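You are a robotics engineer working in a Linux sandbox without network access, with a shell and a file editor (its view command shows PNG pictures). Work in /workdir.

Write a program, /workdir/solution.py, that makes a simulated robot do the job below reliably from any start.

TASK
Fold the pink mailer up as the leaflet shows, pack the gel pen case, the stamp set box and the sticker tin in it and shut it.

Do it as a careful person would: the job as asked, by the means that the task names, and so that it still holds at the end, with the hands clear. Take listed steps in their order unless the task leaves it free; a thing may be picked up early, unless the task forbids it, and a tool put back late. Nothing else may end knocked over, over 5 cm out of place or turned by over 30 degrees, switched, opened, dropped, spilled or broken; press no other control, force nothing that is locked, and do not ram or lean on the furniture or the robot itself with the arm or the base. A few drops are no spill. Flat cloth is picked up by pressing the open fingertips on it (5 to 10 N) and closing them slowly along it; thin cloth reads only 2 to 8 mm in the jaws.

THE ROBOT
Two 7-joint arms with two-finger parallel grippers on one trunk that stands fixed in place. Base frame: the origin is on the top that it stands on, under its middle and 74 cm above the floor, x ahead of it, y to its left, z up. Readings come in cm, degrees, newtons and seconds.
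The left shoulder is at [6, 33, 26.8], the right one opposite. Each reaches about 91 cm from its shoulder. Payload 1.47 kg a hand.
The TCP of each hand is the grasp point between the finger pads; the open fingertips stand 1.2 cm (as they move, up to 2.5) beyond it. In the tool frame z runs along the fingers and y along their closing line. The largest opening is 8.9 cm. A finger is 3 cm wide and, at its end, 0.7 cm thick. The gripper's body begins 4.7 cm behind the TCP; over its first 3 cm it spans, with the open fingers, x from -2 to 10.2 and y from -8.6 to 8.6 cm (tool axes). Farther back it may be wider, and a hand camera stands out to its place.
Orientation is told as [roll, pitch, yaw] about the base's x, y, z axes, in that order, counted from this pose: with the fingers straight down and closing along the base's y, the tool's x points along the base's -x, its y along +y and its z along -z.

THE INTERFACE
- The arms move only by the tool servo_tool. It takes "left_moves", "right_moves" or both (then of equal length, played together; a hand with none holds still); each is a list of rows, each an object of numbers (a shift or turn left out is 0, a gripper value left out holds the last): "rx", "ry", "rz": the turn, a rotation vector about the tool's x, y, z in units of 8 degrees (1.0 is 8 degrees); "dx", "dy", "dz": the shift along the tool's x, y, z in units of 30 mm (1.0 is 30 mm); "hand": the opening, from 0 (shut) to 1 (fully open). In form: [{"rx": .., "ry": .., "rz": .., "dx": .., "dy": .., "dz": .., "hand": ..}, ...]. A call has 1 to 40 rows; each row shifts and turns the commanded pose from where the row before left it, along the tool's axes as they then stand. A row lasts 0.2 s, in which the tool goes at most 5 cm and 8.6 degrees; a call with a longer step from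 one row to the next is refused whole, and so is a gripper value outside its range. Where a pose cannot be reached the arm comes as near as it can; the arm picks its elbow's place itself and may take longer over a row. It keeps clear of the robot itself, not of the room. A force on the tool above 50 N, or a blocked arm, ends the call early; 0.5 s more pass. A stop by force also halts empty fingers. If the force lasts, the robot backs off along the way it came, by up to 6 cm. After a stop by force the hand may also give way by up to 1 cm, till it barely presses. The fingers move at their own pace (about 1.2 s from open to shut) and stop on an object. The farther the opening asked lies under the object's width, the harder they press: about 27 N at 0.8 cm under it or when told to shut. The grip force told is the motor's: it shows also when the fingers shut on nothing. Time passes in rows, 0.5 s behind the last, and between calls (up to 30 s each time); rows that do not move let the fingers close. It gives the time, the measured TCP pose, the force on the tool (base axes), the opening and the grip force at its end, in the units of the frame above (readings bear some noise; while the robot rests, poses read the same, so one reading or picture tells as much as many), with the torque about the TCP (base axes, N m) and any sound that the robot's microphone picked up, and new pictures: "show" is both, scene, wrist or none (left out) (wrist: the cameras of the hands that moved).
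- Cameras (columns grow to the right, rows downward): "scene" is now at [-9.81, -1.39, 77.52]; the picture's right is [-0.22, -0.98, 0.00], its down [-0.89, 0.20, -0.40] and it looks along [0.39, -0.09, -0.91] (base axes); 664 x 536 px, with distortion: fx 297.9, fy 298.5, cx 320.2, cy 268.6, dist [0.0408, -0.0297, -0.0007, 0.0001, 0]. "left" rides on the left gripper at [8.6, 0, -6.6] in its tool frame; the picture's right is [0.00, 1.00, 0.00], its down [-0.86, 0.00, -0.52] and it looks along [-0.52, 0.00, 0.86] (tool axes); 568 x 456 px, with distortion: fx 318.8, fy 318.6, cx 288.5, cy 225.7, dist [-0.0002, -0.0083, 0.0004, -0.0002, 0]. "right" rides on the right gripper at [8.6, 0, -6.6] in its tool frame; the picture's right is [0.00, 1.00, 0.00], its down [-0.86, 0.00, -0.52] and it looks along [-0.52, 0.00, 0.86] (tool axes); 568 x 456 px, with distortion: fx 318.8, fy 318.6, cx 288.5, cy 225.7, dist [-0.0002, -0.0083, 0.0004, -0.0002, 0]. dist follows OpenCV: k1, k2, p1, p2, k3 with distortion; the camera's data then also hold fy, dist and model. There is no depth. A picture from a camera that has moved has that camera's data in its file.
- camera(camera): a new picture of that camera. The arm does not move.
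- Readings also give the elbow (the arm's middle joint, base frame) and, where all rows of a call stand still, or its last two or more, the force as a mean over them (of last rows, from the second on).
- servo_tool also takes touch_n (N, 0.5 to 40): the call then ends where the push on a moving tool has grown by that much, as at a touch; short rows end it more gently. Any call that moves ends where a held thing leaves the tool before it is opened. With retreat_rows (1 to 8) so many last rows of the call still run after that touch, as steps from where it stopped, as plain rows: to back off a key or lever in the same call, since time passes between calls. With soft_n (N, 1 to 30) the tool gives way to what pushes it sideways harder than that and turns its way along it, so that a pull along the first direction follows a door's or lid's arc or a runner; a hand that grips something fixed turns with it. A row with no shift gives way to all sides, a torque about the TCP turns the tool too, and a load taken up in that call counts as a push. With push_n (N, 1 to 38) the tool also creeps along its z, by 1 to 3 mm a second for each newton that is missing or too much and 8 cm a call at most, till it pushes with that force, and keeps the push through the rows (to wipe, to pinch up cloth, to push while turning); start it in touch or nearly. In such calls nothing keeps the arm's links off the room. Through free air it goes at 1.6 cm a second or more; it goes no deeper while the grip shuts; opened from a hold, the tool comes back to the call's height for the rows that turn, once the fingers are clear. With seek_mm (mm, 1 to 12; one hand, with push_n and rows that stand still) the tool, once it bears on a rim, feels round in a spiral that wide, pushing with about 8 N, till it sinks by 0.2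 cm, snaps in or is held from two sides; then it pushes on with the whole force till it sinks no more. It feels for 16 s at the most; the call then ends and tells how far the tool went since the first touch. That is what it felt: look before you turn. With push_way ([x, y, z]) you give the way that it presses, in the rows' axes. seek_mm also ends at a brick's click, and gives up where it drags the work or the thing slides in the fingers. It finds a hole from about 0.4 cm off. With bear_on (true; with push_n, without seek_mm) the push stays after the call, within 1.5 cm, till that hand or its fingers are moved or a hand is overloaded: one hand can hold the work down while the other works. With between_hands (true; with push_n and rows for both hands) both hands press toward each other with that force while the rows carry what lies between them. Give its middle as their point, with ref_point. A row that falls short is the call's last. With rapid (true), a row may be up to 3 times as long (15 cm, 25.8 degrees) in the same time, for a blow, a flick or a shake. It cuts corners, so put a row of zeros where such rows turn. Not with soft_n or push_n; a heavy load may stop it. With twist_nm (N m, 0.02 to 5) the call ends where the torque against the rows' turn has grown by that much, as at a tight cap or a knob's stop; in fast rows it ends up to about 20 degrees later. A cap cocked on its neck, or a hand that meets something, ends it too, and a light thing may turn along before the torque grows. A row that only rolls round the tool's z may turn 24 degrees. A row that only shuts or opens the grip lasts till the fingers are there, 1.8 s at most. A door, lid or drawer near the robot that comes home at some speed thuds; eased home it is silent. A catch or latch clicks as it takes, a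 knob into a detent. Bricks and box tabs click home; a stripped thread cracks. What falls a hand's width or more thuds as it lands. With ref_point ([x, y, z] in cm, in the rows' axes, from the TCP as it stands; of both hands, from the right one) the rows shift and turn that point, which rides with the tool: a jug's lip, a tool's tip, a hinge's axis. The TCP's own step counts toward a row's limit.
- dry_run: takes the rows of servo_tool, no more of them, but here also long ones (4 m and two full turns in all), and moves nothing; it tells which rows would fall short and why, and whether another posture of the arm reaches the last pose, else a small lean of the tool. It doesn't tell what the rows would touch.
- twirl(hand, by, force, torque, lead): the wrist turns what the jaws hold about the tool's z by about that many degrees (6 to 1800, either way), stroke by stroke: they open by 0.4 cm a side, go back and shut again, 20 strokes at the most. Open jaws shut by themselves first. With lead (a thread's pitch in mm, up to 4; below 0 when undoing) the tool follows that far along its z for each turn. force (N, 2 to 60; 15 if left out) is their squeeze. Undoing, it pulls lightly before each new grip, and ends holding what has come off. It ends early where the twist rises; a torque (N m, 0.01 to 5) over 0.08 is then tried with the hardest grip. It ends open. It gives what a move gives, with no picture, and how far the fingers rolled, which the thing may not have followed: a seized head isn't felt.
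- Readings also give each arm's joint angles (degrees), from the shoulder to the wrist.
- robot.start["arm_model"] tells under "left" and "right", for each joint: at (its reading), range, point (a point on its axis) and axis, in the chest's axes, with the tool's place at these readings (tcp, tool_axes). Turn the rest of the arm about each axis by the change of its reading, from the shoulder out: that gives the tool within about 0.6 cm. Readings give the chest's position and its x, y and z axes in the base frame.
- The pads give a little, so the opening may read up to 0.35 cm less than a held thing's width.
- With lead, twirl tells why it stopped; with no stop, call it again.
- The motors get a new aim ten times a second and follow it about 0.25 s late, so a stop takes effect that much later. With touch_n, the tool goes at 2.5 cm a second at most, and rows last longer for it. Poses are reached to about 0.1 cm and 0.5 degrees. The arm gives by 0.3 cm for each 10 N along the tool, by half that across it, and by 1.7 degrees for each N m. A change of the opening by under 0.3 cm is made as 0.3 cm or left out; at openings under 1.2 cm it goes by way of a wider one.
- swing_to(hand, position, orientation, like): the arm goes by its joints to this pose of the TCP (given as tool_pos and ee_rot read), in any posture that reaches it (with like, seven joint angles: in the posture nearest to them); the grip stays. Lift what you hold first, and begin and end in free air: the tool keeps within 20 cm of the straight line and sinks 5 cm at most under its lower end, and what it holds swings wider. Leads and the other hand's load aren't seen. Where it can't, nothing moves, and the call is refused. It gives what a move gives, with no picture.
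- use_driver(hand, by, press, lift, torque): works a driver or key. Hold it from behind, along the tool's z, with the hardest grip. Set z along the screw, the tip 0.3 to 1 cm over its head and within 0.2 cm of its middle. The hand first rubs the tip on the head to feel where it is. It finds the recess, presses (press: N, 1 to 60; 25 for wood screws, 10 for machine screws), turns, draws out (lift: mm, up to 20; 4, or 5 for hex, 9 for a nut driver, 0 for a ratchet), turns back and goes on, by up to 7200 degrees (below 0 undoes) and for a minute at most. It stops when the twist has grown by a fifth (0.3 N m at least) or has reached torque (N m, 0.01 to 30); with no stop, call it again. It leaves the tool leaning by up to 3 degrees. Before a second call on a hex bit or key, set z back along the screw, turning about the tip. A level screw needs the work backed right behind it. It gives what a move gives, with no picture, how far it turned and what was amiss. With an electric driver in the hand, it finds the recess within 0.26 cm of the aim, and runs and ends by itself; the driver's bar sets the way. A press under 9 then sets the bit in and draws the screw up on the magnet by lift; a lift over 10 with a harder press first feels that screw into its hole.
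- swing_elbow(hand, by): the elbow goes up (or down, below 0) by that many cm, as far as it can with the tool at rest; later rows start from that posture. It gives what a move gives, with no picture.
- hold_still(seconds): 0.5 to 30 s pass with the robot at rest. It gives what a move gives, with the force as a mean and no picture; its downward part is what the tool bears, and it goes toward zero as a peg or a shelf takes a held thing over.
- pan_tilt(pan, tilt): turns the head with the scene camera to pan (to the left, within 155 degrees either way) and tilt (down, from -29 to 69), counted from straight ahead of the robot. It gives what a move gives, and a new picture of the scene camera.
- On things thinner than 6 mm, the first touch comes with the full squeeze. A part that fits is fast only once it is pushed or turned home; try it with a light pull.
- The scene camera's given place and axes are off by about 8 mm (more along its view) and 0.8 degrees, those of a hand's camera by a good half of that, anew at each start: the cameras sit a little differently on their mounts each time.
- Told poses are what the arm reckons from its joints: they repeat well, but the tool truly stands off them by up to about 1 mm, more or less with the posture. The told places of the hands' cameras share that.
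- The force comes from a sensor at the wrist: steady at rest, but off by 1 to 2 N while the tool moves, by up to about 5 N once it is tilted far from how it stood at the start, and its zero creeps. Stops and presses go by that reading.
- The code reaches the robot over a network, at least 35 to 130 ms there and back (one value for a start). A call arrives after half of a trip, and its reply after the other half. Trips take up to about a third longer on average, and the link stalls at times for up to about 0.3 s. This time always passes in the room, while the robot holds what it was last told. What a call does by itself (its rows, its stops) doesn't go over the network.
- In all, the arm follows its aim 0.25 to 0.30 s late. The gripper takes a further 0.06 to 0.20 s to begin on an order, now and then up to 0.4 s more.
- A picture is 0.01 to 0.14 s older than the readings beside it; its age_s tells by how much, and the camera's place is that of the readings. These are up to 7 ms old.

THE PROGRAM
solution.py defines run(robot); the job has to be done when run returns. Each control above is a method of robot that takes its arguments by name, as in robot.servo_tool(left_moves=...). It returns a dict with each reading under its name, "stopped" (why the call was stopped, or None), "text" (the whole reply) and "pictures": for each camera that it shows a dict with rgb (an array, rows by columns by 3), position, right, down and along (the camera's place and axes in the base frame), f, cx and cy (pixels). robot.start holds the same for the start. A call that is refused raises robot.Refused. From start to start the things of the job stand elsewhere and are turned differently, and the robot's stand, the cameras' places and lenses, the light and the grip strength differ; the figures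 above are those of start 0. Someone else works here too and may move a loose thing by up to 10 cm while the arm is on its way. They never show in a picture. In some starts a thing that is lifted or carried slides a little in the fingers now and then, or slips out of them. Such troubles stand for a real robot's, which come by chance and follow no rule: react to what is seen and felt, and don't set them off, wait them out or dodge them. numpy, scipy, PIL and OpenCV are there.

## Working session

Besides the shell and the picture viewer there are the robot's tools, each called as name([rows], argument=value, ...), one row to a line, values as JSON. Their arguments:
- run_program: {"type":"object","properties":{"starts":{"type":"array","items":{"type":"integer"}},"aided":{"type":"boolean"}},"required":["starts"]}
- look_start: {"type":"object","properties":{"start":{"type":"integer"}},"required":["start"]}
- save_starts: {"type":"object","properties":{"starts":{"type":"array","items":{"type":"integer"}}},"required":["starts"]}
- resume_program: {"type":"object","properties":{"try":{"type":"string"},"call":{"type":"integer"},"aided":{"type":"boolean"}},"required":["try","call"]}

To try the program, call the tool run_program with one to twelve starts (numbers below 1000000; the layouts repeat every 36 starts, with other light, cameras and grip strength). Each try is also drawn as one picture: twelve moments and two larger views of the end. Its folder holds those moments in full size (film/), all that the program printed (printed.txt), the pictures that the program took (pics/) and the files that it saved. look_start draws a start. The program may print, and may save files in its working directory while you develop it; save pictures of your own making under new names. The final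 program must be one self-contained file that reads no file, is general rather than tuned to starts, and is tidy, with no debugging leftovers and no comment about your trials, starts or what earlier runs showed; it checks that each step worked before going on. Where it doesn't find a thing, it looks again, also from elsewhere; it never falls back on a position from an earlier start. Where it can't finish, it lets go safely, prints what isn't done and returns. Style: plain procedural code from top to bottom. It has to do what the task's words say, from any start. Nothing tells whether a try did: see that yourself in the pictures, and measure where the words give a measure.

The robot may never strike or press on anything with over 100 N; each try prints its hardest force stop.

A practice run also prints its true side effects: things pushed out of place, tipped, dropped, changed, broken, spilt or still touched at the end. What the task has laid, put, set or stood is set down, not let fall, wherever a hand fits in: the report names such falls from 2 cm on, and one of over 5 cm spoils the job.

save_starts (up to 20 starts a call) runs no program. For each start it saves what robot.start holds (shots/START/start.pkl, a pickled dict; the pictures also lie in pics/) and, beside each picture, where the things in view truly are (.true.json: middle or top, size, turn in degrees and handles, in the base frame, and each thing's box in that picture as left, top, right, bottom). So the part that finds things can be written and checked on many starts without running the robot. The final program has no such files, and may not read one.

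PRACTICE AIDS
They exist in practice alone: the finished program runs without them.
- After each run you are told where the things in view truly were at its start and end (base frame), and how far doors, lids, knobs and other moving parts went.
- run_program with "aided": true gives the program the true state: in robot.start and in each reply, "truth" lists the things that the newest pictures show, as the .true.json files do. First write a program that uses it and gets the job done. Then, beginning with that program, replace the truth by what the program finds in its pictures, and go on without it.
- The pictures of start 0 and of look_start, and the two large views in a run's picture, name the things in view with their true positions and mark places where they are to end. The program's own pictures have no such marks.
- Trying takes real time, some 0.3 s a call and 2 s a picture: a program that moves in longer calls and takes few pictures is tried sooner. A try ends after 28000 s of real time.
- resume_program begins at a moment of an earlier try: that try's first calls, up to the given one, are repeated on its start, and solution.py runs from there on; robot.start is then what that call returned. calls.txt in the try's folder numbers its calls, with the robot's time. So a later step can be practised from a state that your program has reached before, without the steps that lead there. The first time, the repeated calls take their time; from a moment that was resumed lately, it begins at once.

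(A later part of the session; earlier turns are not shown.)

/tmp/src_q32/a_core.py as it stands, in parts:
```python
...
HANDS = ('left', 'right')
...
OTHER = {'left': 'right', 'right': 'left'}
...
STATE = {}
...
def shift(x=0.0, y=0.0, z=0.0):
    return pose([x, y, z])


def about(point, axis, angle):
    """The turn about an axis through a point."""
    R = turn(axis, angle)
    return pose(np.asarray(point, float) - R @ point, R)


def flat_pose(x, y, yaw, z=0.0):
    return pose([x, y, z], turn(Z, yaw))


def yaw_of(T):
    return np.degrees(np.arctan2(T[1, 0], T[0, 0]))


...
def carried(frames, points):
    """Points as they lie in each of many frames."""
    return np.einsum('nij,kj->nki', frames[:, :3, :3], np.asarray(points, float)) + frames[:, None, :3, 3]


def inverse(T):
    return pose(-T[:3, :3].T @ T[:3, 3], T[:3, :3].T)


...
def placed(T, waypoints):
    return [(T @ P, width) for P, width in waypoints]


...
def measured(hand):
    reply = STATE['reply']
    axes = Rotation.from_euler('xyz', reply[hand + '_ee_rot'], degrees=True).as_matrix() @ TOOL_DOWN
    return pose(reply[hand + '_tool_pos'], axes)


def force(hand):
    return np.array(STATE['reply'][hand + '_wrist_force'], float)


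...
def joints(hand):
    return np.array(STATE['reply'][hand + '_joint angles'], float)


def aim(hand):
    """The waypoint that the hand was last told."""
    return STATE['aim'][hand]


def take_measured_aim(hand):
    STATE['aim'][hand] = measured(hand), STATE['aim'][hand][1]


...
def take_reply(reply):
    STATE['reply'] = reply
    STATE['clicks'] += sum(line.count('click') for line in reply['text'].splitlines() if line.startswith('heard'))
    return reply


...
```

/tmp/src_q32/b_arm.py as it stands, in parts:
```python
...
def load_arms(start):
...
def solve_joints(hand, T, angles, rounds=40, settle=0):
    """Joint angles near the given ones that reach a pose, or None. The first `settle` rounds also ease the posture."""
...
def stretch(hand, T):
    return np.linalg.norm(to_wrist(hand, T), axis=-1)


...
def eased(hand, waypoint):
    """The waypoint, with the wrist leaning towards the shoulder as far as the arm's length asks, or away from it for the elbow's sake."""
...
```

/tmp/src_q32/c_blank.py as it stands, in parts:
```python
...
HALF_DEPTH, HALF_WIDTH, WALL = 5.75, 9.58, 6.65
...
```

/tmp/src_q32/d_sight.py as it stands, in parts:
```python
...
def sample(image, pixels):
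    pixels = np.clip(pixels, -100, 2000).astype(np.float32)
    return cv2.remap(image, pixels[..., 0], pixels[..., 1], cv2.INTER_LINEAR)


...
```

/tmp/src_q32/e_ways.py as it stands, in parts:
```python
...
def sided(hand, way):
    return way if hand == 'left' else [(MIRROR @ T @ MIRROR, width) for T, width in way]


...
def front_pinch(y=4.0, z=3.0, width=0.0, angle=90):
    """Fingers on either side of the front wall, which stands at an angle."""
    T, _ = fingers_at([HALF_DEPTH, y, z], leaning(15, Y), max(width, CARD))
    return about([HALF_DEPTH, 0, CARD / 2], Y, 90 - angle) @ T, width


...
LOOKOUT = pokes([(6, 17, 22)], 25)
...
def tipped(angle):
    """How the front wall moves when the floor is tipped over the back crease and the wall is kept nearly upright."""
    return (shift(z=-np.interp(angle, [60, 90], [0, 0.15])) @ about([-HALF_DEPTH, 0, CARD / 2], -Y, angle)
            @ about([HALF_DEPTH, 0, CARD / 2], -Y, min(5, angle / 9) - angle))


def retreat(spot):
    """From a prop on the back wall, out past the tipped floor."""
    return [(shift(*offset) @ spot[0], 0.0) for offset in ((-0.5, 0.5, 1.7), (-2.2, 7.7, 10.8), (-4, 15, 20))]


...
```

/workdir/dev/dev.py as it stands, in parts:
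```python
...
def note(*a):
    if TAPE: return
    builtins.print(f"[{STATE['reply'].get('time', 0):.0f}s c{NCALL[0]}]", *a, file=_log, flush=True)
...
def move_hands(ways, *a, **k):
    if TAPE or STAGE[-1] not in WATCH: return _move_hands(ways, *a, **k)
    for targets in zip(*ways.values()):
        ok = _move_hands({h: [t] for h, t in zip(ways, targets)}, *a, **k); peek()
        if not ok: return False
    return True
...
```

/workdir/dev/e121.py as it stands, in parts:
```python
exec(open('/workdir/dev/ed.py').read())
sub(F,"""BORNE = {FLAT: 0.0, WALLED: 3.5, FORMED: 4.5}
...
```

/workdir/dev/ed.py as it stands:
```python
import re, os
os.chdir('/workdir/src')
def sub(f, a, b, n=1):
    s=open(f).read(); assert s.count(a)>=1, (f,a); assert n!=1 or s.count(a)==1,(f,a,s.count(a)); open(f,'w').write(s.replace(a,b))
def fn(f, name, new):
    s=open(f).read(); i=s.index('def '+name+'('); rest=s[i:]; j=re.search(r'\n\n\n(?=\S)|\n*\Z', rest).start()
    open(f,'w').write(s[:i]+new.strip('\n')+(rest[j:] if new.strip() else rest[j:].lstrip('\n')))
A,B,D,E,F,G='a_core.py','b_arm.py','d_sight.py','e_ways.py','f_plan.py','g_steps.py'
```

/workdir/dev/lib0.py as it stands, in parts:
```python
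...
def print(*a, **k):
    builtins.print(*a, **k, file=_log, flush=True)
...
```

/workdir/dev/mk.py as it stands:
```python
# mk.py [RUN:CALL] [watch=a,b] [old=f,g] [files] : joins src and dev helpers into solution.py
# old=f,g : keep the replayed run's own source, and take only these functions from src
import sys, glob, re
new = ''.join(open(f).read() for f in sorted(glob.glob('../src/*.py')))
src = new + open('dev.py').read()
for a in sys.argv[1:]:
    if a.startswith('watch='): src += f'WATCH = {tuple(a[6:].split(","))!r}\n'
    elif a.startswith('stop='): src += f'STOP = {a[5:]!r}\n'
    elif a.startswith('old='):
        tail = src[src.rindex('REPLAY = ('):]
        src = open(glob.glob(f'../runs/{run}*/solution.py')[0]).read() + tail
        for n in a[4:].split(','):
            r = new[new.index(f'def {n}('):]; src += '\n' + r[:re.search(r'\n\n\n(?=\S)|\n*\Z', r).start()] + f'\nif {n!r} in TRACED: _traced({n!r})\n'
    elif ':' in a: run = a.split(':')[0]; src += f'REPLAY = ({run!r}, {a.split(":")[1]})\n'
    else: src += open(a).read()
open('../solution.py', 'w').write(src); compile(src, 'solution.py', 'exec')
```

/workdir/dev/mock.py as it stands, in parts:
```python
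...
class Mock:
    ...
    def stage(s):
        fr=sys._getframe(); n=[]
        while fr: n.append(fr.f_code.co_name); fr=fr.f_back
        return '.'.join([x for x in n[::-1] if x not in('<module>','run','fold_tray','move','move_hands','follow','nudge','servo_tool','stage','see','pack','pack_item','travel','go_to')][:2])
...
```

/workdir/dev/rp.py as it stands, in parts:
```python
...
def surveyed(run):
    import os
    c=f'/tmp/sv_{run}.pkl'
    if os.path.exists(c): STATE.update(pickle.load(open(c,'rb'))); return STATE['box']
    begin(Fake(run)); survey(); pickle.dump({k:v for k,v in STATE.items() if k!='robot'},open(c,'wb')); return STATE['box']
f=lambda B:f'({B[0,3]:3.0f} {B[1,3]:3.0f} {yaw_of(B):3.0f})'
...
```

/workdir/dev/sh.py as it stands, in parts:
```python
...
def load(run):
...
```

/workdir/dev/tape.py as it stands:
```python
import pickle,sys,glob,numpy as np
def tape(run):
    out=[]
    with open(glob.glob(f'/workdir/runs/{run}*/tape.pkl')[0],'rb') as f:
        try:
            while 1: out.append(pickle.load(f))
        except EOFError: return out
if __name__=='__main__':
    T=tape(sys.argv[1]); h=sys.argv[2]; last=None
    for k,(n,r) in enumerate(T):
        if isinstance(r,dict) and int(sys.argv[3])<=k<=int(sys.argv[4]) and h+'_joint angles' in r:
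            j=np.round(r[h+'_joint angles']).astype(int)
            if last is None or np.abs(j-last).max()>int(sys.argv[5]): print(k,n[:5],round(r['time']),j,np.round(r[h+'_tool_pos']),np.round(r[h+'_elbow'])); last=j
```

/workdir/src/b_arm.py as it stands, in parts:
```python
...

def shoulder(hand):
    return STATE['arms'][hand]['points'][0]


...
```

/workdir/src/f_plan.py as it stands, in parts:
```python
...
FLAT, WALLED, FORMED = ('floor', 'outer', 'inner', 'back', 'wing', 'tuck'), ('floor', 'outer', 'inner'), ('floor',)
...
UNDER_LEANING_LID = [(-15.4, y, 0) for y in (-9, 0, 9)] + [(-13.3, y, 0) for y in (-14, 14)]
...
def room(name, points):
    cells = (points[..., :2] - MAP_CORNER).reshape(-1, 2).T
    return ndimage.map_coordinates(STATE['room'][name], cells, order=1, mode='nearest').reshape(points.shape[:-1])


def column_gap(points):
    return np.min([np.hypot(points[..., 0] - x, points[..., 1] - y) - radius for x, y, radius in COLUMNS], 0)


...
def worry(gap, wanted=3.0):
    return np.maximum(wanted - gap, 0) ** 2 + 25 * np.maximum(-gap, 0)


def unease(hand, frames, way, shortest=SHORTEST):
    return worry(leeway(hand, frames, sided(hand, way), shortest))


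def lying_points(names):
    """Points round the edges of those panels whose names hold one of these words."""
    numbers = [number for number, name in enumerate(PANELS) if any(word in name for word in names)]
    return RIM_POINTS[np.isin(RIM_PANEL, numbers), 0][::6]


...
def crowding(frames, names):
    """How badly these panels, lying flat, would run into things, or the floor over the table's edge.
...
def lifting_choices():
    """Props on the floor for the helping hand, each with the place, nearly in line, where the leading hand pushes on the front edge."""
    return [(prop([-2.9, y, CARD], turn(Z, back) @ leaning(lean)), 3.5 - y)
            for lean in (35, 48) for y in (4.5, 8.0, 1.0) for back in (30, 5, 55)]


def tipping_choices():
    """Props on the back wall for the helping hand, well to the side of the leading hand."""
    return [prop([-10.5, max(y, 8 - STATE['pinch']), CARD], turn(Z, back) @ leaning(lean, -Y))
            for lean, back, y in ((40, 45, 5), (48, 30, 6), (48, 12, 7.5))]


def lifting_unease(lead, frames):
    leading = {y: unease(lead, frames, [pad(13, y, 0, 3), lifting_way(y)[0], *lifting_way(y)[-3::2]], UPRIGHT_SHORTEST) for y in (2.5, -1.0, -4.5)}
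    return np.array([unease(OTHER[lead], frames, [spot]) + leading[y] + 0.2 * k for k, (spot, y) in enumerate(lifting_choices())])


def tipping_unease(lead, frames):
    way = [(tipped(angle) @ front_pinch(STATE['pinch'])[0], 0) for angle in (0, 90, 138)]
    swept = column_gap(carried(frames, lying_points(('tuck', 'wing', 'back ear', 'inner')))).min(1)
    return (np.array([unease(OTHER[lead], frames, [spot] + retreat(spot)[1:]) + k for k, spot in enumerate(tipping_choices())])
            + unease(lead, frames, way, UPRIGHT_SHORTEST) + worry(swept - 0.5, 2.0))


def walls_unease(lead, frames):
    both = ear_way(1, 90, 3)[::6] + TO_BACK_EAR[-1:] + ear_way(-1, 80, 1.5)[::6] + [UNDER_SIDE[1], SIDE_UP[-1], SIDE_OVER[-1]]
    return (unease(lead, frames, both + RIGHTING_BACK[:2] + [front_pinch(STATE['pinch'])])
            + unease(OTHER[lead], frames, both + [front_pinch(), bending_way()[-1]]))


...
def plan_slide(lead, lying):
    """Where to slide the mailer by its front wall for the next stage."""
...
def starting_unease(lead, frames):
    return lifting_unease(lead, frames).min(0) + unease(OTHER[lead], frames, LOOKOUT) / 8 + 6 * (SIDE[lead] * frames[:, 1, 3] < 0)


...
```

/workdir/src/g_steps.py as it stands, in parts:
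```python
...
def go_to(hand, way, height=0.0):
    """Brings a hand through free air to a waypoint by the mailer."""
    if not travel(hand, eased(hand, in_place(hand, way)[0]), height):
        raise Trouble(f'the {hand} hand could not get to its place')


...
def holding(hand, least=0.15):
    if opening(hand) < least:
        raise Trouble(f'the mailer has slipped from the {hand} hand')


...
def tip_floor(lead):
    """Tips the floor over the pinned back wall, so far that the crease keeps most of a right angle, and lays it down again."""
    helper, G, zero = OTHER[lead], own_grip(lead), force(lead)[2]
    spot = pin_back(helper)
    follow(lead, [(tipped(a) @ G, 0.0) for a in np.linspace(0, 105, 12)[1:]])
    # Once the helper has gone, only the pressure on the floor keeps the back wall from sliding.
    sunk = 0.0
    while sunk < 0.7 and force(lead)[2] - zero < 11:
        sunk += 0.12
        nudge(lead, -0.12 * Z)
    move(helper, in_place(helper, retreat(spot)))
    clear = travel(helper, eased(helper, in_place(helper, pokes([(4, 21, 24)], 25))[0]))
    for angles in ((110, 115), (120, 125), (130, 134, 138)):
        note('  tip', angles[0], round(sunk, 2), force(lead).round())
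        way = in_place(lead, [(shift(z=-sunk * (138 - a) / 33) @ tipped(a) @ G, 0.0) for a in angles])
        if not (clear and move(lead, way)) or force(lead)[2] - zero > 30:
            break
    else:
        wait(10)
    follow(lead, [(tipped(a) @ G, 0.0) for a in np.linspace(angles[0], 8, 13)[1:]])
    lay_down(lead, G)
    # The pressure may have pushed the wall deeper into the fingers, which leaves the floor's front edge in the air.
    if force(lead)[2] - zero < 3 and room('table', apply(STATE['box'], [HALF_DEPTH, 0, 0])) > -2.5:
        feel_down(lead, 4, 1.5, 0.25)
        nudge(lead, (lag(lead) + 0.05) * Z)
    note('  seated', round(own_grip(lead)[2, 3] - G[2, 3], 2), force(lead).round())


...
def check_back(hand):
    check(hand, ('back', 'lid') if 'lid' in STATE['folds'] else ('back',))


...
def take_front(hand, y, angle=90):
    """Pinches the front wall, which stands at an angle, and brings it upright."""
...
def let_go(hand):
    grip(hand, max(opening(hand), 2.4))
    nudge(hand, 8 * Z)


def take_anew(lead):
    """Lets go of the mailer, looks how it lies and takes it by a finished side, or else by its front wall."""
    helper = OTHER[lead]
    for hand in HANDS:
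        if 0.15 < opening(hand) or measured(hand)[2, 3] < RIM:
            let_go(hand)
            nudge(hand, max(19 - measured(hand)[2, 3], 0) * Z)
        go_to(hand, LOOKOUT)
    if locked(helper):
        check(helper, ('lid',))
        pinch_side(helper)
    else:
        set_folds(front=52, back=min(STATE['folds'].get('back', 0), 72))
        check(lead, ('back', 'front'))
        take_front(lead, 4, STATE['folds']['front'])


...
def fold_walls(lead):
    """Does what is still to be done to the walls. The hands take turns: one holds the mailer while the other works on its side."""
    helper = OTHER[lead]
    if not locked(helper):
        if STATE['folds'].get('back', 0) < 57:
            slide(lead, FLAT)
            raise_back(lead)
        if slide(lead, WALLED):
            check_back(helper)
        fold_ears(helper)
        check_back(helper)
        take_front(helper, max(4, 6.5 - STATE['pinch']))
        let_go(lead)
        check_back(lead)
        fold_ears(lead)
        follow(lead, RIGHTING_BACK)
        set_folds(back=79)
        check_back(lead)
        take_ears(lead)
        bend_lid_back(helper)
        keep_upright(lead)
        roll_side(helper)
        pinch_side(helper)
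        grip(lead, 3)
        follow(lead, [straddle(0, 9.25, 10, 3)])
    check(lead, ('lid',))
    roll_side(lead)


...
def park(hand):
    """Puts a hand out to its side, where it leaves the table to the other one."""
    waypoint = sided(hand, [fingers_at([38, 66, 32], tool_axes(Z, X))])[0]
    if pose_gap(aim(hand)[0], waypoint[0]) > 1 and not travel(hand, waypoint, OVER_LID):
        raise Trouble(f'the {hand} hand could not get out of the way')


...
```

```bash
cd /workdir/dev; cat > q47.py <<'E'
from rp import *
surveyed('118_start551'); STATE['pinch']=0.5; STATE['box']=B=flat_pose(31.5,-24,-46)
path=plan_slide('right',WALLED)
G=sided('right',[front_pinch(0.5)])[0][0]
STATE['arms']['right']['range']=STATE['arms']['right']['range']+[-3,3]
STATE['arms']['right']['range'][3,1]=182
q=np.array([21,-20,-15,174,20,13,122.])
for b in path[:16]:
    q2=solve_joints('right',b@G,q,80)
    print(f(b),stretch('right',b@G).round(1),None if q2 is None else q2.round())
    if q2 is not None: q=q2
E
python3 q47.py; python3 tape.py 118_start551 right 141 150 1 | head -20
```

```text
( 30 -23 -46) 15.0 [ 19. -22. -12. 177.  19.  13. 125.]
( 28 -22 -44) 13.9 None
( 27 -22 -40) 13.1 None
( 26 -21 -36) 12.4 None
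( 24 -20 -32) 11.9 None
( 22 -18 -28) 11.5 None
( 22 -16 -22) 12.0 None
( 22 -15 -18) 13.2 None
( 22 -14 -14) 15.4 [ 45. -22. -10. 176.  24.  15. 117.]
( 24 -12 -12) 17.3 [ 49. -17. -12. 172.  26.  14. 115.]
( 24 -10 -10) 18.8 [ 53. -14. -13. 169.  28.  14. 113.]
( 24  -9 -10) 19.6 [ 55. -12. -12. 167.  30.  14. 114.]
( 24  -8 -10) 20.5 [ 56.  -9. -11. 166.  31.  13. 116.]
( 24  -6 -10) 21.4 [ 58.  -7. -10. 164.  32.  13. 117.]
( 24  -4 -10) 22.4 [ 59.  -5.  -9. 162.  32.  13. 119.]
( 24  -3 -10) 23.4 [ 59.  -4.  -8. 160.  33.  13. 120.]
141 servo 231 [ 13 -18  -4 174  33  14 114] [ 34. -29.   5.] [  2. -34.  56.]
144 servo 244 [ 57  29   4 112  10  26 149] [34. 19.  5.] [ 16. -17.  50.]
145 servo 245 [ 58  34   3 104   9  29 151] [35. 22.  5.] [ 17. -15.  48.]
150 servo 258 [ 59  34   1 105   9  27 153] [36. 22.  5.] [ 17. -15.  48.]
```

```bash
cd /workdir/dev; cat > q48.py <<'E'
from rp import *
for run in ('118_start551','118_start587'):
  surveyed(run); STATE['pinch']=0.5; lead='right'
  S=np.array([(x,y,a) for x in np.arange(27,38,.75) for y in np.arange(-14,4,.75) for a in range(6,46,3)]); F=np.array([flat_pose(*s) for s in S])
  crowded=crowding(F,FLAT); k=crowded<30; S,F,crowded=S[k],F[k],crowded[k]
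  way=[(tipped(a)@front_pinch(0.5)[0],0) for a in (0,90,138)]
  sw=column_gap(carried(F,lying_points(('tuck','wing','back ear','inner')))).min(1)
  pin=np.array([unease('left',F,[s]+retreat(s)[1:])+k for k,s in enumerate(tipping_choices())]).min(0)
  ld=unease(lead,F,way); st=stretch(lead,F@sided(lead,way)[-1][0])
  lo=unease('left',F,LOOKOUT)/8
  pts=carried(F,lying_points(FLAT)); low=room('low',pts).min(1); tall=room('tall',pts).min(1)
  edge=room('table',carried(F,[(x,y,0) for x in (-HALF_DEPTH,0) for y in (-HALF_WIDTH,HALF_WIDTH)])).min(1)
  tot=crowded+worry(sw-.5,2)+pin+ld+lo
  for i in np.argsort(tot)[:12]: print(S[i],'tot %.1f crowd %.1f (low %.1f tall %.1f edge %.1f) swept %.1f pin %.1f lead %.1f stretch %.1f look %.1f'%(tot[i],crowded[i],low[i],tall[i],edge[i],sw[i],pin[i],ld[i],st[i],lo[i]))
  print()
E
python3 q48.py
```

```text
[27.   2.5 30. ] tot 22.0 crowd 0.2 (low 2.2 tall 9.3 edge 13.1) swept 2.0 pin 10.9 lead 0.0 stretch 18.2 look 10.6
[34.5 -8.  33. ] tot 23.8 crowd 6.7 (low 1.1 tall 20.1 edge 0.3) swept 1.6 pin 16.4 lead 0.0 stretch 17.4 look 0.0
[27.75  1.75 30.  ] tot 24.6 crowd 0.2 (low 2.2 tall 10.3 edge 12.0) swept 3.0 pin 17.7 lead 0.0 stretch 18.0 look 6.7
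[28.5  1.  30. ] tot 27.3 crowd 1.8 (low 1.6 tall 11.4 edge 11.0) swept 4.1 pin 22.7 lead 0.0 stretch 17.8 look 2.9
[27.    1.75 30.  ] tot 28.2 crowd 0.0 (low 2.7 tall 10.0 edge 12.6) swept 2.5 pin 18.4 lead 0.0 stretch 17.7 look 9.8
[33.75 -8.   33.  ] tot 28.7 crowd 2.3 (low 1.8 tall 19.4 edge 0.8) swept 1.0 pin 23.7 lead 0.4 stretch 16.8 look 0.0
[33.75 -8.75 24.  ] tot 31.2 crowd 6.3 (low 1.0 tall 20.4 edge 0.8) swept 0.9 pin 17.9 lead 4.4 stretch 15.4 look 0.0
[27.75  1.   21.  ] tot 32.8 crowd 0.3 (low 2.1 tall 8.2 edge 12.1) swept 0.5 pin 28.3 lead 0.0 stretch 17.9 look 0.0
[34.5 -6.5 36. ] tot 33.0 crowd 4.3 (low 1.1 tall 19.1 edge 1.2) swept 2.8 pin 28.7 lead 0.0 stretch 18.3 look 0.0
[28.5  2.5 24. ] tot 35.6 crowd 3.1 (low 1.2 tall 8.5 edge 12.4) swept 1.4 pin 31.0 lead 0.1 stretch 19.1 look 0.1
[28.5   0.25 21.  ] tot 35.6 crowd 0.4 (low 2.1 tall 9.3 edge 11.0) swept 1.4 pin 34.1 lead 0.0 stretch 17.6 look 0.0
[34.5  -8.75 33.  ] tot 35.8 crowd 12.4 (low 1.6 tall 20.3 edge -0.2) swept 1.3 pin 21.9 lead 0.1 stretch 17.2 look 0.0

[27.   2.5 30. ] tot 22.8 crowd 0.8 (low 1.9 tall 10.6 edge 12.8) swept 2.0 pin 11.1 lead 0.0 stretch 18.2 look 10.6
[27.75  1.75 30.  ] tot 27.8 crowd 3.0 (low 1.3 tall 11.6 edge 11.7) swept 3.0 pin 18.0 lead 0.1 stretch 18.0 look 6.7
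[27.    1.75 30.  ] tot 28.7 crowd 0.5 (low 2.0 tall 11.2 edge 12.3) swept 2.5 pin 18.4 lead 0.0 stretch 17.7 look 9.8
[33.75 -8.   33.  ] tot 34.1 crowd 7.7 (low 0.8 tall 20.4 edge 0.6) swept 1.0 pin 23.7 lead 0.4 stretch 16.9 look 0.0
[27.75  1.   21.  ] tot 35.3 crowd 2.7 (low 1.3 tall 9.1 edge 11.8) swept 0.5 pin 28.3 lead 0.0 stretch 17.9 look 0.0
[27.  -0.5 27. ] tot 36.1 crowd 0.0 (low 2.7 tall 12.2 edge 10.9) swept 2.8 pin 32.9 lead 1.6 stretch 16.2 look 1.6
[28.5   0.25 21.  ] tot 37.4 crowd 2.2 (low 1.5 tall 10.2 edge 10.7) swept 1.4 pin 34.1 lead 0.0 stretch 17.6 look 0.0
[27.    0.25 27.  ] tot 38.0 crowd 0.2 (low 2.2 tall 11.5 edge 11.4) swept 2.2 pin 34.6 lead 0.6 stretch 16.7 look 2.6
[29.25  0.25 30.  ] tot 39.1 crowd 6.1 (low 0.8 tall 13.6 edge 9.6) swept 5.1 pin 32.2 lead 0.0 stretch 17.7 look 0.8
[27.    3.25 30.  ] tot 39.7 crowd 3.6 (low 1.2 tall 10.0 edge 13.3) swept 1.5 pin 23.8 lead 0.0 stretch 18.8 look 11.3
[33.   -7.25 33.  ] tot 39.9 crowd 2.4 (low 1.4 tall 19.5 edge 1.6) swept 0.8 pin 33.6 lead 0.9 stretch 16.6 look 0.0
[27.75  2.5  30.  ] tot 40.7 crowd 3.0 (low 1.3 tall 11.0 edge 12.2) swept 2.6 pin 30.1 lead 0.1 stretch 18.6 look 7.5
```

```bash
cd /workdir/dev; pkill -f q31.py; cat > e122.py <<'E'
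exec(open('/workdir/dev/ed.py').read())
fn(G,'slide','''def draw_along(hand, path, lying, escort=()):
    """Draws the mailer along a path by its front wall, with the escorting hand above it.
    A side wall that is to pass over the items' board is tilted up meanwhile."""
    G, points = inverse(STATE['box']) @ aim(hand)[0], lying_points(lying)
    over = points[room('low', carried(np.array(path), points)).min(0) < 0.5]
    side = np.sign(over[:, 1].sum()) * (lying == WALLED)
    tilt = shift(z=0.4 * abs(side)) @ about([0, -side * HALF_WIDTH, 0], X, 3.5 * side)
    note('  tilt', side)
    poses = [B @ tilt for B in [STATE['box']] + path] + path[-1:] if side else path
    ways = {other: [eased(other, placed(B, sided(other, LOOKOUT))[0]) for B in poses] for other in escort}
    move_hands({hand: [(B @ G, 0.0) for B in poses], **ways}, 2.2, 6.0)
    STATE['box'] = measured(hand) @ inverse(G)
    STATE['box'] = flat_pose(*STATE['box'][:2, 3], yaw_of(STATE['box']))
    holding(hand)


def slide(lead, lying):
    """Slides the mailer to a good place for the next stage. Where the way passes too near the leading arm's shoulder,
    the other hand does it. Tells whether there was a better place."""
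    helper, path = OTHER[lead], plan_slide(lead, lying)
    note('plan', lying[-1], len(path), [np.round([*B[:2, 3], yaw_of(B)]) for B in path[-1:]], STATE['planned'])
    if path and lying == WALLED and stretch(lead, np.array(path) @ inverse(STATE['box']) @ aim(lead)[0]).min() < 13:
        hand_over(lead)
        park(lead)
        draw_along(helper, path, lying)
        hand_over(helper)
    elif path:
        go_to(helper, LOOKOUT)
        draw_along(lead, path, lying, [helper])
    return bool(path)
''')
sub(G,'''def take_anew(lead):''','''def hand_over(hand):
    """Has the other hand take the upright front wall over from this one."""
    check_back(OTHER[hand])
    take_front(OTHER[hand], max(4, 6.5 - STATE['pinch']))
    let_go(hand)


def take_anew(lead):''')
sub(G,'''        check_back(helper)
        take_front(helper, max(4, 6.5 - STATE['pinch']))
        let_go(lead)
        check_back(lead)
''','''        hand_over(lead)
        check_back(lead)
''')
sub(G,'''        note('  tip', angles[0], round(sunk, 2), force(lead).round())
''','''        unfold(lead)
        note('  tip', angles[0], round(sunk, 2), force(lead).round(), joints(lead).round())
''')
sub(B,'''def shoulder(hand):''','''def unfold(hand):
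    """Gives some room to an arm that is folded nearly to its limit, by lowering its elbow while the hand stays."""
    if joints(hand)[3] > 176 and take_reply(STATE['robot'].swing_elbow(hand=hand, by=-7.0))['stopped']:
        for each in HANDS:
            take_measured_aim(each)


def shoulder(hand):''')
E
python3 e122.py; cat dev.py | head -80; cat > q49.py <<'E'
from rp import *
R=pickle.load(open('/tmp/rooms_new.pkl','rb')); st0=pickle.load(open('../shots/0/start.pkl','rb')); load_arms(st0)
by={}
for st in R: by[st%36]=st
for l in map(int,sys.argv[1:]):
    room_,B,items=R[by[l]]; STATE.update(room=room_,items=items,pinch=4.0)
    if l==11: B=flat_pose(27,-22,-51); STATE['pinch']=0.5
    if l==30: B=flat_pose(21,-49,-35); STATE['pinch']=0.5
    cost,lead=min((starting_unease(h,B[None])[0],h) for h in HANDS)
    if cost<12: STATE['pinch']=min(lifting_choices()[lifting_unease(lead,B[None])[:,0].argmin()][1]+5,4)
    out=f'{l:2d} {f(B)} {lead[0]}{cost:3.0f} p{STATE["pinch"]}'
    STATE['box']=B; path=plan_slide(lead,FLAT); B=path[-1] if path else B
    out+=f" |{f(B)} u{tipping_unease(lead,B[None]).min():2.0f} c{crowding(B[None],FLAT)[0]:2.0f} look{unease(OTHER[lead],B[None],LOOKOUT)[0]:2.0f} st{stretch(lead,B@sided(lead,[(tipped(138)@front_pinch(STATE['pinch'])[0],0)])[0][0]):3.0f}"
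    STATE['box']=B; path=plan_slide(lead,WALLED); P=np.array([B]+path); B=P[-1]
    out+=f" |{f(B)} u{walls_unease(lead,B[None])[0]:2.0f} c{crowding(B[None],WALLED)[0]:2.0f} st{stretch(lead,P@sided(lead,[front_pinch(STATE['pinch'])])[0][0]).min():3.0f} lid{column_gap(carried(P,UNDER_LEANING_LID)).min():3.0f}"
    print(out,flush=True)
E
(python3 q49.py $(seq 0 2 35) > /tmp/q49a.txt 2>&1 &); (python3 q49.py $(seq 1 2 35) > /tmp/q49b.txt 2>&1 &); python3 mk.py; python3 -c "
import random
s=random.SystemRandom().sample(range(1000,1000000),40); print([(x,x%36) for x in s if x%36 not in (3,11)][:12]); print([x-x%36+11 for x in s[-3:]])"
```

```text
import builtins, pickle, time as _time
_log = open('log.txt', 'w')
NCALL = [0]
def note(*a):
    if TAPE: return
    builtins.print(f"[{STATE['reply'].get('time', 0):.0f}s c{NCALL[0]}]", *a, file=_log, flush=True)
TRACED = ('raise_front', 'raise_back', 'fold_ears', 'take_ears', 'roll_side', 'pinch_side', 'take_anew', 'take_front', 'bend_lid_back', 'pack_item', 'shut', 'fold_wing', 'tuck_flap', 'press_lid', 'drag')
LIMIT = 860; REPLAY = None; WATCH = (); TAPE = []; STAGE = ['']
def _pack(out):
    if isinstance(out, dict) and out.get('pictures'):
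        return dict(out, pictures={k: dict(p, rgb=cv2.imencode('.png', p['rgb'])[1].tobytes()) for k, p in out['pictures'].items()})
    return out
def _unpack(out):
    if isinstance(out, dict) and out.get('pictures'):
        return dict(out, pictures={k: dict(p, rgb=cv2.imdecode(np.frombuffer(p['rgb'], np.uint8), 1)) for k, p in out['pictures'].items()})
    return out
def _record(n, out):
    with open('tape.pkl', 'ab') as f: pickle.dump((n, out), f)
class Spy:
    def __init__(s, r): s.r = r; s.Refused = r.Refused; s.start = r.start
    def __getattr__(s, n):
        f = getattr(s.r, n)
        def g(**k):
            while TAPE and TAPE[0][0] == 'peek': _record(*TAPE.pop(0)); NCALL[0] += 1
            NCALL[0] += 1
            if not TAPE and STATE['reply'].get('time', 0) > LIMIT: raise _Stop
            if TAPE:
                m, out = TAPE.pop(0); assert m == n, (m, n, NCALL); _record(m, out); out = _unpack(out)
                if not TAPE: builtins.print('--- live', NCALL[0], STATE['reply']['time'], s.r.start.get('time'), file=_log, flush=True)
                if isinstance(out, str): raise s.Refused(out)
            else:
                try: out = f(**k)
                except s.Refused as why: _record(n, str(why)); raise
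                _record(n, _pack(out))
            if n == 'camera': STATE['truth'] = out.get('truth', [])
            return out
        return g
def begin(robot):
    start = robot.start
    if REPLAY:
        import glob
        with open(glob.glob(f'/workdir/runs/{REPLAY[0]}*/tape.pkl')[0], 'rb') as f: TAPE.extend(pickle.load(f) for _ in range(REPLAY[1] + 1))
        start = _unpack(TAPE.pop(0)[1])
    _record('start', _pack(start))
    STATE.update(robot=Spy(robot), reply=start, clicks=0, folds={}, items={}, pinch=4.0, mount={hand: np.zeros(6) for hand in HANDS}, room={'table': np.zeros(MAP_SIZE)})
    load_arms(start)
    STATE['aim'] = {h: (measured(h), opening(h)) for h in HANDS}
def peek(tag='', camera='scene'):
    if TAPE: return
    NCALL[0] += 1; STATE['truth'] = STATE['robot'].r.camera(camera=camera).get('truth', []); _record('peek', None)
    B = STATE['box']; s = ' ' + tag
    for h in HANDS:
        p = apply(inverse(B) @ measured(h), [0, 0, tip_length(opening(h))]); f = B[:3, :3].T @ force(h)
        s += f' {h[0].upper()}({p[0]:.1f} {p[1]:.1f} {p[2]:.2f} w{opening(h):.1f} F {f[0]:.0f} {f[1]:.0f} {f[2]:.0f})'
    note(s, _off(B), *[f'{_short(k)}={v:.{1 if k in ("front", "back") else 0}f}' for k, v in sorted(true_folds().items()) if abs(v - STATE['folds'].get(k, 0)) > 2.5 or k in ('front', 'back')])
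_move_hands = move_hands
def move_hands(ways, *a, **k):
    if TAPE or STAGE[-1] not in WATCH: return _move_hands(ways, *a, **k)
    for targets in zip(*ways.values()):
        ok = _move_hands({h: [t] for h, t in zip(ways, targets)}, *a, **k); peek()
        if not ok: return False
    return True
def true_folds():
    out = {}
    for t in STATE.get('truth', []):
        if 'now' in t:
            n = t['name'][12:].replace('left', '#').replace('right', 'left').replace('#', 'right')
            for a, b in (('front wall', 'front'), ('back wall', 'back'), ('tuck flap', 'tuck'), ('outer wall', 'outer'), ('inner wall', 'inner'), ('wall top', 'top'), ('lid wing', 'wing')): n = n.replace(a, b)
            out[n] = t['now']
    return out
_short = lambda k: "".join(w[0] for w in k.split()) if " " in k else k
def _off(B, name='pink mailer', turn_=90):
    m = next((t for t in STATE.get('truth', []) if t['name'] == name), None)
    if not m: return '?'
    c = apply(inverse(B), m['centre']); return f"({c[0]:.1f} {c[1]:.1f} z{m['centre'][2]:.1f} y{(m['yaw']-turn_-yaw_of(B)+90)%180-90:.0f} t{m['tilt']})"
def check_item(name, I, off): note('  item fit', round(STATE['fit'], 2), 'off', round(off, 1), 'true at', _off(I, name, 0))
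_take = take_picture
def take_picture(hand):
    p = _take(hand); q = {k: v for k, v in p.items() if k not in ('rgb', 'red', 'blue', 'light', 'pink', 'free')}
[(344472, 24), (731024, 8), (854532, 0), (186035, 23), (528031, 19), (840911, 23), (32919, 15), (928380, 12), (33254, 26), (566708, 32), (802457, 17), (762387, 15)]
[361235, 283331, 290459]
```

run_program(starts=[551,361235,283331,290478,186035,528031,32919,928380,566708,802457], aided=true)

```text
start 551: the program ran to its end; ended at 860 s after 639 calls; force stops 0; side effects: order board was pushed out of place; order box left front ear is still touched; order box left back ear is still touched; picture: runs/121_start551/film.png
truly, at the start (base frame, cm): pink mailer middle [17.5, -16.4, 0.2], turned 45.0 degrees; gel pen case middle [42.1, 3.7, 1.4], turned 155.0 degrees; pink mailer inside top [17.2, -16.1, 0.3], turned 45.0 degrees; stamp set box middle [45.7, 11.4, 1.5], turned 155.0 degrees; sticker tin middle [49.2, 19.1, 1.4], turned 155.0 degrees; order board middle [45.7, 11.4, 0.3], turned 155.0 degrees; pink mailer right front ear middle [32.2, -14.4, 0.2], turned to -0.0 degrees (shut 90.0, open 0.0); pink mailer front wall middle [23.9, -22.9, 0.2], turned to 0.0 degrees (shut 90.0, open 0.0); pink mailer right outer wall middle [26.7, -7.3, 0.2], turned to -0.0 degrees (shut 90.0, open 0.0); pink mailer right inner wall middle [31.9, -2.1, 0.2], turned to 0.0 degrees (shut 90.0, open 0.0); pink mailer right wall top middle [29.3, -4.7, 0.2], turned to 0.0 degrees (shut 90.0, open 0.0); pink mailer left front ear middle [15.5, -31.1, 0.2], turned to -0.0 degrees (shut 90.0, open 0.0); burnisher middle [71.1, 26.5, 1.2], turned 49.0 degrees; caddy middle [63.3, 40.0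, 1.8], turned 45.0 degrees; pink mailer right back ear middle [19.5, -1.7, 0.2], turned to 0.0 degrees (shut 90.0, open 0.0); pink mailer left outer wall middle [8.3, -25.6, 0.2], turned to -0.0 degrees (shut 90.0, open 0.0)
truly, at the end (base frame, cm): pink mailer middle [29.3, 29.5, 0.2], turned 88.0 degrees; gel pen case middle [45.1, 20.4, 1.4], turned 113.0 degrees; pink mailer inside top [28.9, 29.6, 0.3], turned 88.0 degrees; stamp set box middle [52.9, 23.8, 1.5], turned 113.0 degrees; sticker tin middle [60.6, 27.2, 1.4], turned 114.0 degrees; pink mailer left front ear middle [32.5, 20.3, 3.6], turned to 93.1 degrees (shut 90.0, open 0.0); pink mailer left back ear middle [25.0, 20.6, 3.8], turned to 93.1 degrees (shut 90.0, open 0.0); pink mailer left outer wall middle [28.8, 16.6, 0.2], turned to 0.0 degrees (shut 90.0, open 0.0); pink mailer left wall top middle [28.6, 12.9, 0.2], turned to 0.6 degrees (shut 90.0, open 0.0); pink mailer front wall middle [35.4, 29.3, 3.5], turned to 83.6 degrees (shut 90.0, open 0.0); pink mailer back wall middle [22.8, 29.8, 3.4], turned to 77.4 degrees (shut 90.0, open 0.0); pink mailer left inner wall middle [28.5, 9.3, 0.2], turned to 0.6 degrees (shut 90.0, open 0.0); pink mailer left lid wing middle [20.3, 19.0, 12.1], turned to 1.3 degrees (shut 90.0, open 0.0); pink mailer lid middle [20.7, 29.9, 12.1], turned to -1.7 degrees (shut 90.0, open 0.0); pink mailer right front ear middle [33.2, 38.5, 3.6], turned to 92.8 degrees (shut 90.0, open 0.0); pink mailer right back ear middle [25.7, 38.8, 3.9], turned to 92.3 degrees (shut 90.0, open 0.0)
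truly, parts that move: pink mailer right front ear turns from 90 (shut) to 0 (open) degrees: -0 at the start, -0 to 163.5 on the way, 92.8 at the end; pink mailer front wall turns from 90 (shut) to 0 (open) degrees: 0 at the start, -30.3 to 96.2 on the way, 83.6 at the end; pink mailer right outer wall turns from 90 (shut) to 0 (open) degrees: -0 at the start, -1 to 1.9 on the way, 0.4 at the end; pink mailer right inner wall turns from 90 (shut) to 0 (open) degrees: 0 at the start, -0.1 to 0 on the way, -0.1 at the end; pink mailer right wall top turns from 90 (shut) to 0 (open) degrees: 0 at the start, 0 to 0.1 on the way, -0 at the end; pink mailer left front ear turns from 90 (shut) to 0 (open) degrees: -0 at the start, -0 to 167.8 on the way, 93.1 at the end; pink mailer right back ear turns from 90 (shut) to 0 (open) degrees: 0 at the start, 0 to 163.1 on the way, 92.3 at the end; pink mailer left outer wall turns from 90 (shut) to 0 (open) degrees: -0 at the start, -27.5 to 1.3 on the way, 0 at the end
dev stop

start 361235: the program ran to its end; ended at 552 s after 383 calls; force stops 0; side effects: none; picture: runs/121_start361235/film.png
truly, at the start (base frame, cm): pink mailer middle [17.5, -16.4, 0.2], turned 45.0 degrees; gel pen case middle [42.1, 3.7, 1.4], turned 155.0 degrees; pink mailer inside top [17.2, -16.1, 0.3], turned 45.0 degrees; stamp set box middle [45.7, 11.4, 1.5], turned 155.0 degrees; sticker tin middle [49.2, 19.1, 1.4], turned 155.0 degrees; order board middle [45.7, 11.4, 0.3], turned 155.0 degrees; pink mailer right front ear middle [32.2, -14.4, 0.2], turned to -0.0 degrees (shut 90.0, open 0.0); pink mailer right inner wall middle [31.9, -2.1, 0.2], turned to 0.0 degrees (shut 90.0, open 0.0); pink mailer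 front wall middle [23.9, -22.9, 0.2], turned to 0.0 degrees (shut 90.0, open 0.0); pink mailer right wall top middle [29.3, -4.7, 0.2], turned to 0.0 degrees (shut 90.0, open 0.0); pink mailer right outer wall middle [26.7, -7.3, 0.2], turned to -0.0 degrees (shut 90.0, open 0.0); pink mailer right back ear middle [19.5, -1.7, 0.2], turned to 0.0 degrees (shut 90.0, open 0.0); burnisher middle [71.1, 26.5, 1.2], turned 49.0 degrees; pink mailer left front ear middle [15.5, -31.1, 0.2], turned to -0.0 degrees (shut 90.0, open 0.0); caddy middle [63.3, 40.0, 1.8], turned 45.0 degrees; pink mailer right lid wing middle [12.5, 4.1, 0.2], turned to 0.0 degrees (shut 90.0, open 0.0)
truly, at the end (base frame, cm): pink mailer middle [24.4, -0.7, 0.3], turned 120.0 degrees; gel pen case middle [43.4, 6.8, 1.4], turned 150.0 degrees; pink mailer inside top [24.0, -0.9, 0.4], turned 120.0 degrees; stamp set box middle [47.6, 14.2, 1.5], turned 150.0 degrees; sticker tin middle [51.8, 21.5, 1.4], turned 150.0 degrees; pink mailer left front ear middle [33.7, -6.0, 4.5], turned to 89.8 degrees (shut 90.0, open 0.0); pink mailer front wall middle [31.0, 3.1, 3.0], turned to 55.4 degrees (shut 90.0, open 0.0); pink mailer lid middle [14.1, -6.4, 11.0], turned to -0.4 degrees (shut 90.0, open 0.0); pink mailer left back ear middle [24.5, -11.2, 4.5], turned to 90.0 degrees (shut 90.0, open 0.0); pink mailer left lid wing middle [19.6, -15.9, 11.2], turned to 1.3 degrees (shut 90.0, open 0.0); pink mailer right front ear middle [24.6, 10.0, 4.3], turned to 92.8 degrees (shut 90.0, open 0.0); pink mailer tuck flap middle [10.4, -8.4, 18.5], turned to -0.0 degrees (shut 90.0, open 0.0); pink mailer back wall middle [17.9, -4.4, 3.2], turned to 61.0 degrees (shut 90.0, open 0.0); pink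 mailer left outer wall middle [30.8, -12.0, 0.3], turned to -2.6 degrees (shut 90.0, open 0.0); pink mailer right back ear middle [15.4, 4.8, 4.2], turned to 91.8 degrees (shut 90.0, open 0.0); pink mailer left wall top middle [32.6, -15.2, 0.2], turned to 0.9 degrees (shut 90.0, open 0.0)
truly, parts that move: pink mailer right front ear turns from 90 (shut) to 0 (open) degrees: -0 at the start, -0 to 163.2 on the way, 92.8 at the end; pink mailer right inner wall turns from 90 (shut) to 0 (open) degrees: 0 at the start, -0.1 to 0 on the way, -0.1 at the end; pink mailer front wall turns from 90 (shut) to 0 (open) degrees: 0 at the start, -29.9 to 95.5 on the way, 55.4 at the end; pink mailer right wall top turns from 90 (shut) to 0 (open) degrees: 0 at the start, 0 to 0 on the way, -0 at the end; pink mailer right outer wall turns from 90 (shut) to 0 (open) degrees: -0 at the start, -1.1 to 1.8 on the way, 0.6 at the end; pink mailer right back ear turns from 90 (shut) to 0 (open) degrees: 0 at the start, 0 to 161.6 on the way, 91.8 at the end; pink mailer left front ear turns from 90 (shut) to 0 (open) degrees: -0 at the start, -0 to 163.8 on the way, 89.8 at the end; pink mailer right lid wing turns from 90 (shut) to 0 (open) degrees: 0 at the start, 0 to 0.5 on the way, 0.3 at the end
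Not done: folding the mailer, packing it, shutting it; the left hand could not get to its place.

start 283331: the program ran to its end; ended at 577 s after 344 calls; force stops 1, the hardest at 50 N; side effects: none; picture: runs/121_start283331/film.png
truly, at the start (base frame, cm): pink mailer middle [17.5, -16.4, 0.2], turned 45.0 degrees; gel pen case middle [42.1, 3.7, 1.4], turned 155.0 degrees; pink mailer inside top [17.2, -16.1, 0.3], turned 45.0 degrees; stamp set box middle [45.7, 11.4, 1.5], turned 155.0 degrees; sticker tin middle [49.2, 19.1, 1.4], turned 155.0 degrees; order board middle [45.7, 11.4, 0.3], turned 155.0 degrees; pink mailer right inner wall middle [31.9, -2.1, 0.2], turned to 0.0 degrees (shut 90.0, open 0.0); pink mailer right front ear middle [32.2, -14.5, 0.2], turned to -0.0 degrees (shut 90.0, open 0.0); pink mailer front wall middle [23.9, -22.9, 0.2], turned to 0.0 degrees (shut 90.0, open 0.0); pink mailer right wall top middle [29.3, -4.7, 0.2], turned to 0.0 degrees (shut 90.0, open 0.0); pink mailer right outer wall middle [26.7, -7.3, 0.2], turned to -0.0 degrees (shut 90.0, open 0.0); burnisher middle [71.1, 26.5, 1.2], turned 49.0 degrees; pink mailer right back ear middle [19.5, -1.7, 0.2], turned to 0.0 degrees (shut 90.0, open 0.0); caddy middle [63.3, 40.0, 1.8], turned 45.0 degrees; pink mailer left front ear middle [15.5, -31.1, 0.2], turned to -0.0 degrees (shut 90.0, open 0.0); pink mailer right lid wing middle [12.5, 4.1, 0.2], turned to 0.0 degrees (shut 90.0, open 0.0)
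truly, at the end (base frame, cm): pink mailer middle [26.7, -14.8, 0.2], turned 21.0 degrees; gel pen case middle [42.5, 4.1, 1.4], turned 157.0 degrees; pink mailer inside top [26.5, -14.4, 0.3], turned 21.0 degrees; stamp set box middle [45.9, 11.8, 1.5], turned 156.0 degrees; sticker tin middle [49.3, 19.6, 1.4], turned 156.0 degrees; pink mailer right front ear middle [40.7, -18.3, 1.9], turned to -0.6 degrees (shut 90.0, open 0.0); pink mailer right inner wall middle [45.5, -7.3, 0.7], turned to 0.5 degrees (shut 90.0, open 0.0); pink mailer right wall top middle [42.1, -8.7, 0.5], turned to 0.5 degrees (shut 90.0, open 0.0); pink mailer right outer wall middle [38.7, -10.0, 0.3], turned to 2.1 degrees (shut 90.0, open 0.0); pink mailer front wall middle [29.8, -22.7, 1.9], turned to 31.8 degrees (shut 90.0, open 0.0); pink mailer right back ear middle [34.4, -2.1, 0.2], turned to 0.9 degrees (shut 90.0, open 0.0); pink mailer back wall middle [23.3, -6.3, 0.2], turned to -0.0 degrees (shut 90.0, open 0.0); pink mailer right lid wing middle [30.2, 6.1, 0.2], turned to 0.5 degrees (shut 90.0, open 0.0); order board middle [45.9, 11.8, 0.3], turned 156.0 degrees; pink mailer left front ear middle [18.8, -27.0, 1.8], turned to -0.1 degrees (shut 90.0, open 0.0); pink mailer left outer wall middle [14.6, -19.5, 0.2], turned to 0.1 degrees (shut 90.0, open 0.0)
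truly, parts that move: pink mailer right inner wall turns from 90 (shut) to 0 (open) degrees: 0 at the start, 0 to 0.8 on the way, 0.5 at the end; pink mailer right front ear turns from 90 (shut) to 0 (open) degrees: -0 at the start, -0.6 to 0.1 on the way, -0.6 at the end; pink mailer front wall turns from 90 (shut) to 0 (open) degrees: 0 at the start, -0.8 to 65.6 on the way, 31.8 at the end; pink mailer right wall top turns from 90 (shut) to 0 (open) degrees: 0 at the start, 0 to 0.9 on the way, 0.5 at the end; pink mailer right outer wall turns from 90 (shut) to 0 (open) degrees: -0 at the start, -0 to 2.9 on the way, 2.1 at the end; pink mailer right back ear turns from 90 (shut) to 0 (open) degrees: 0 at the start, 0 to 1.2 on the way, 0.9 at the end; pink mailer left front ear turns from 90 (shut) to 0 (open) degrees: -0 at the start, -0.1 to 0.1 on the way, -0.1 at the end; pink mailer right lid wing turns from 90 (shut) to 0 (open) degrees: 0 at the start, 0 to 1 on the way, 0.5 at the end
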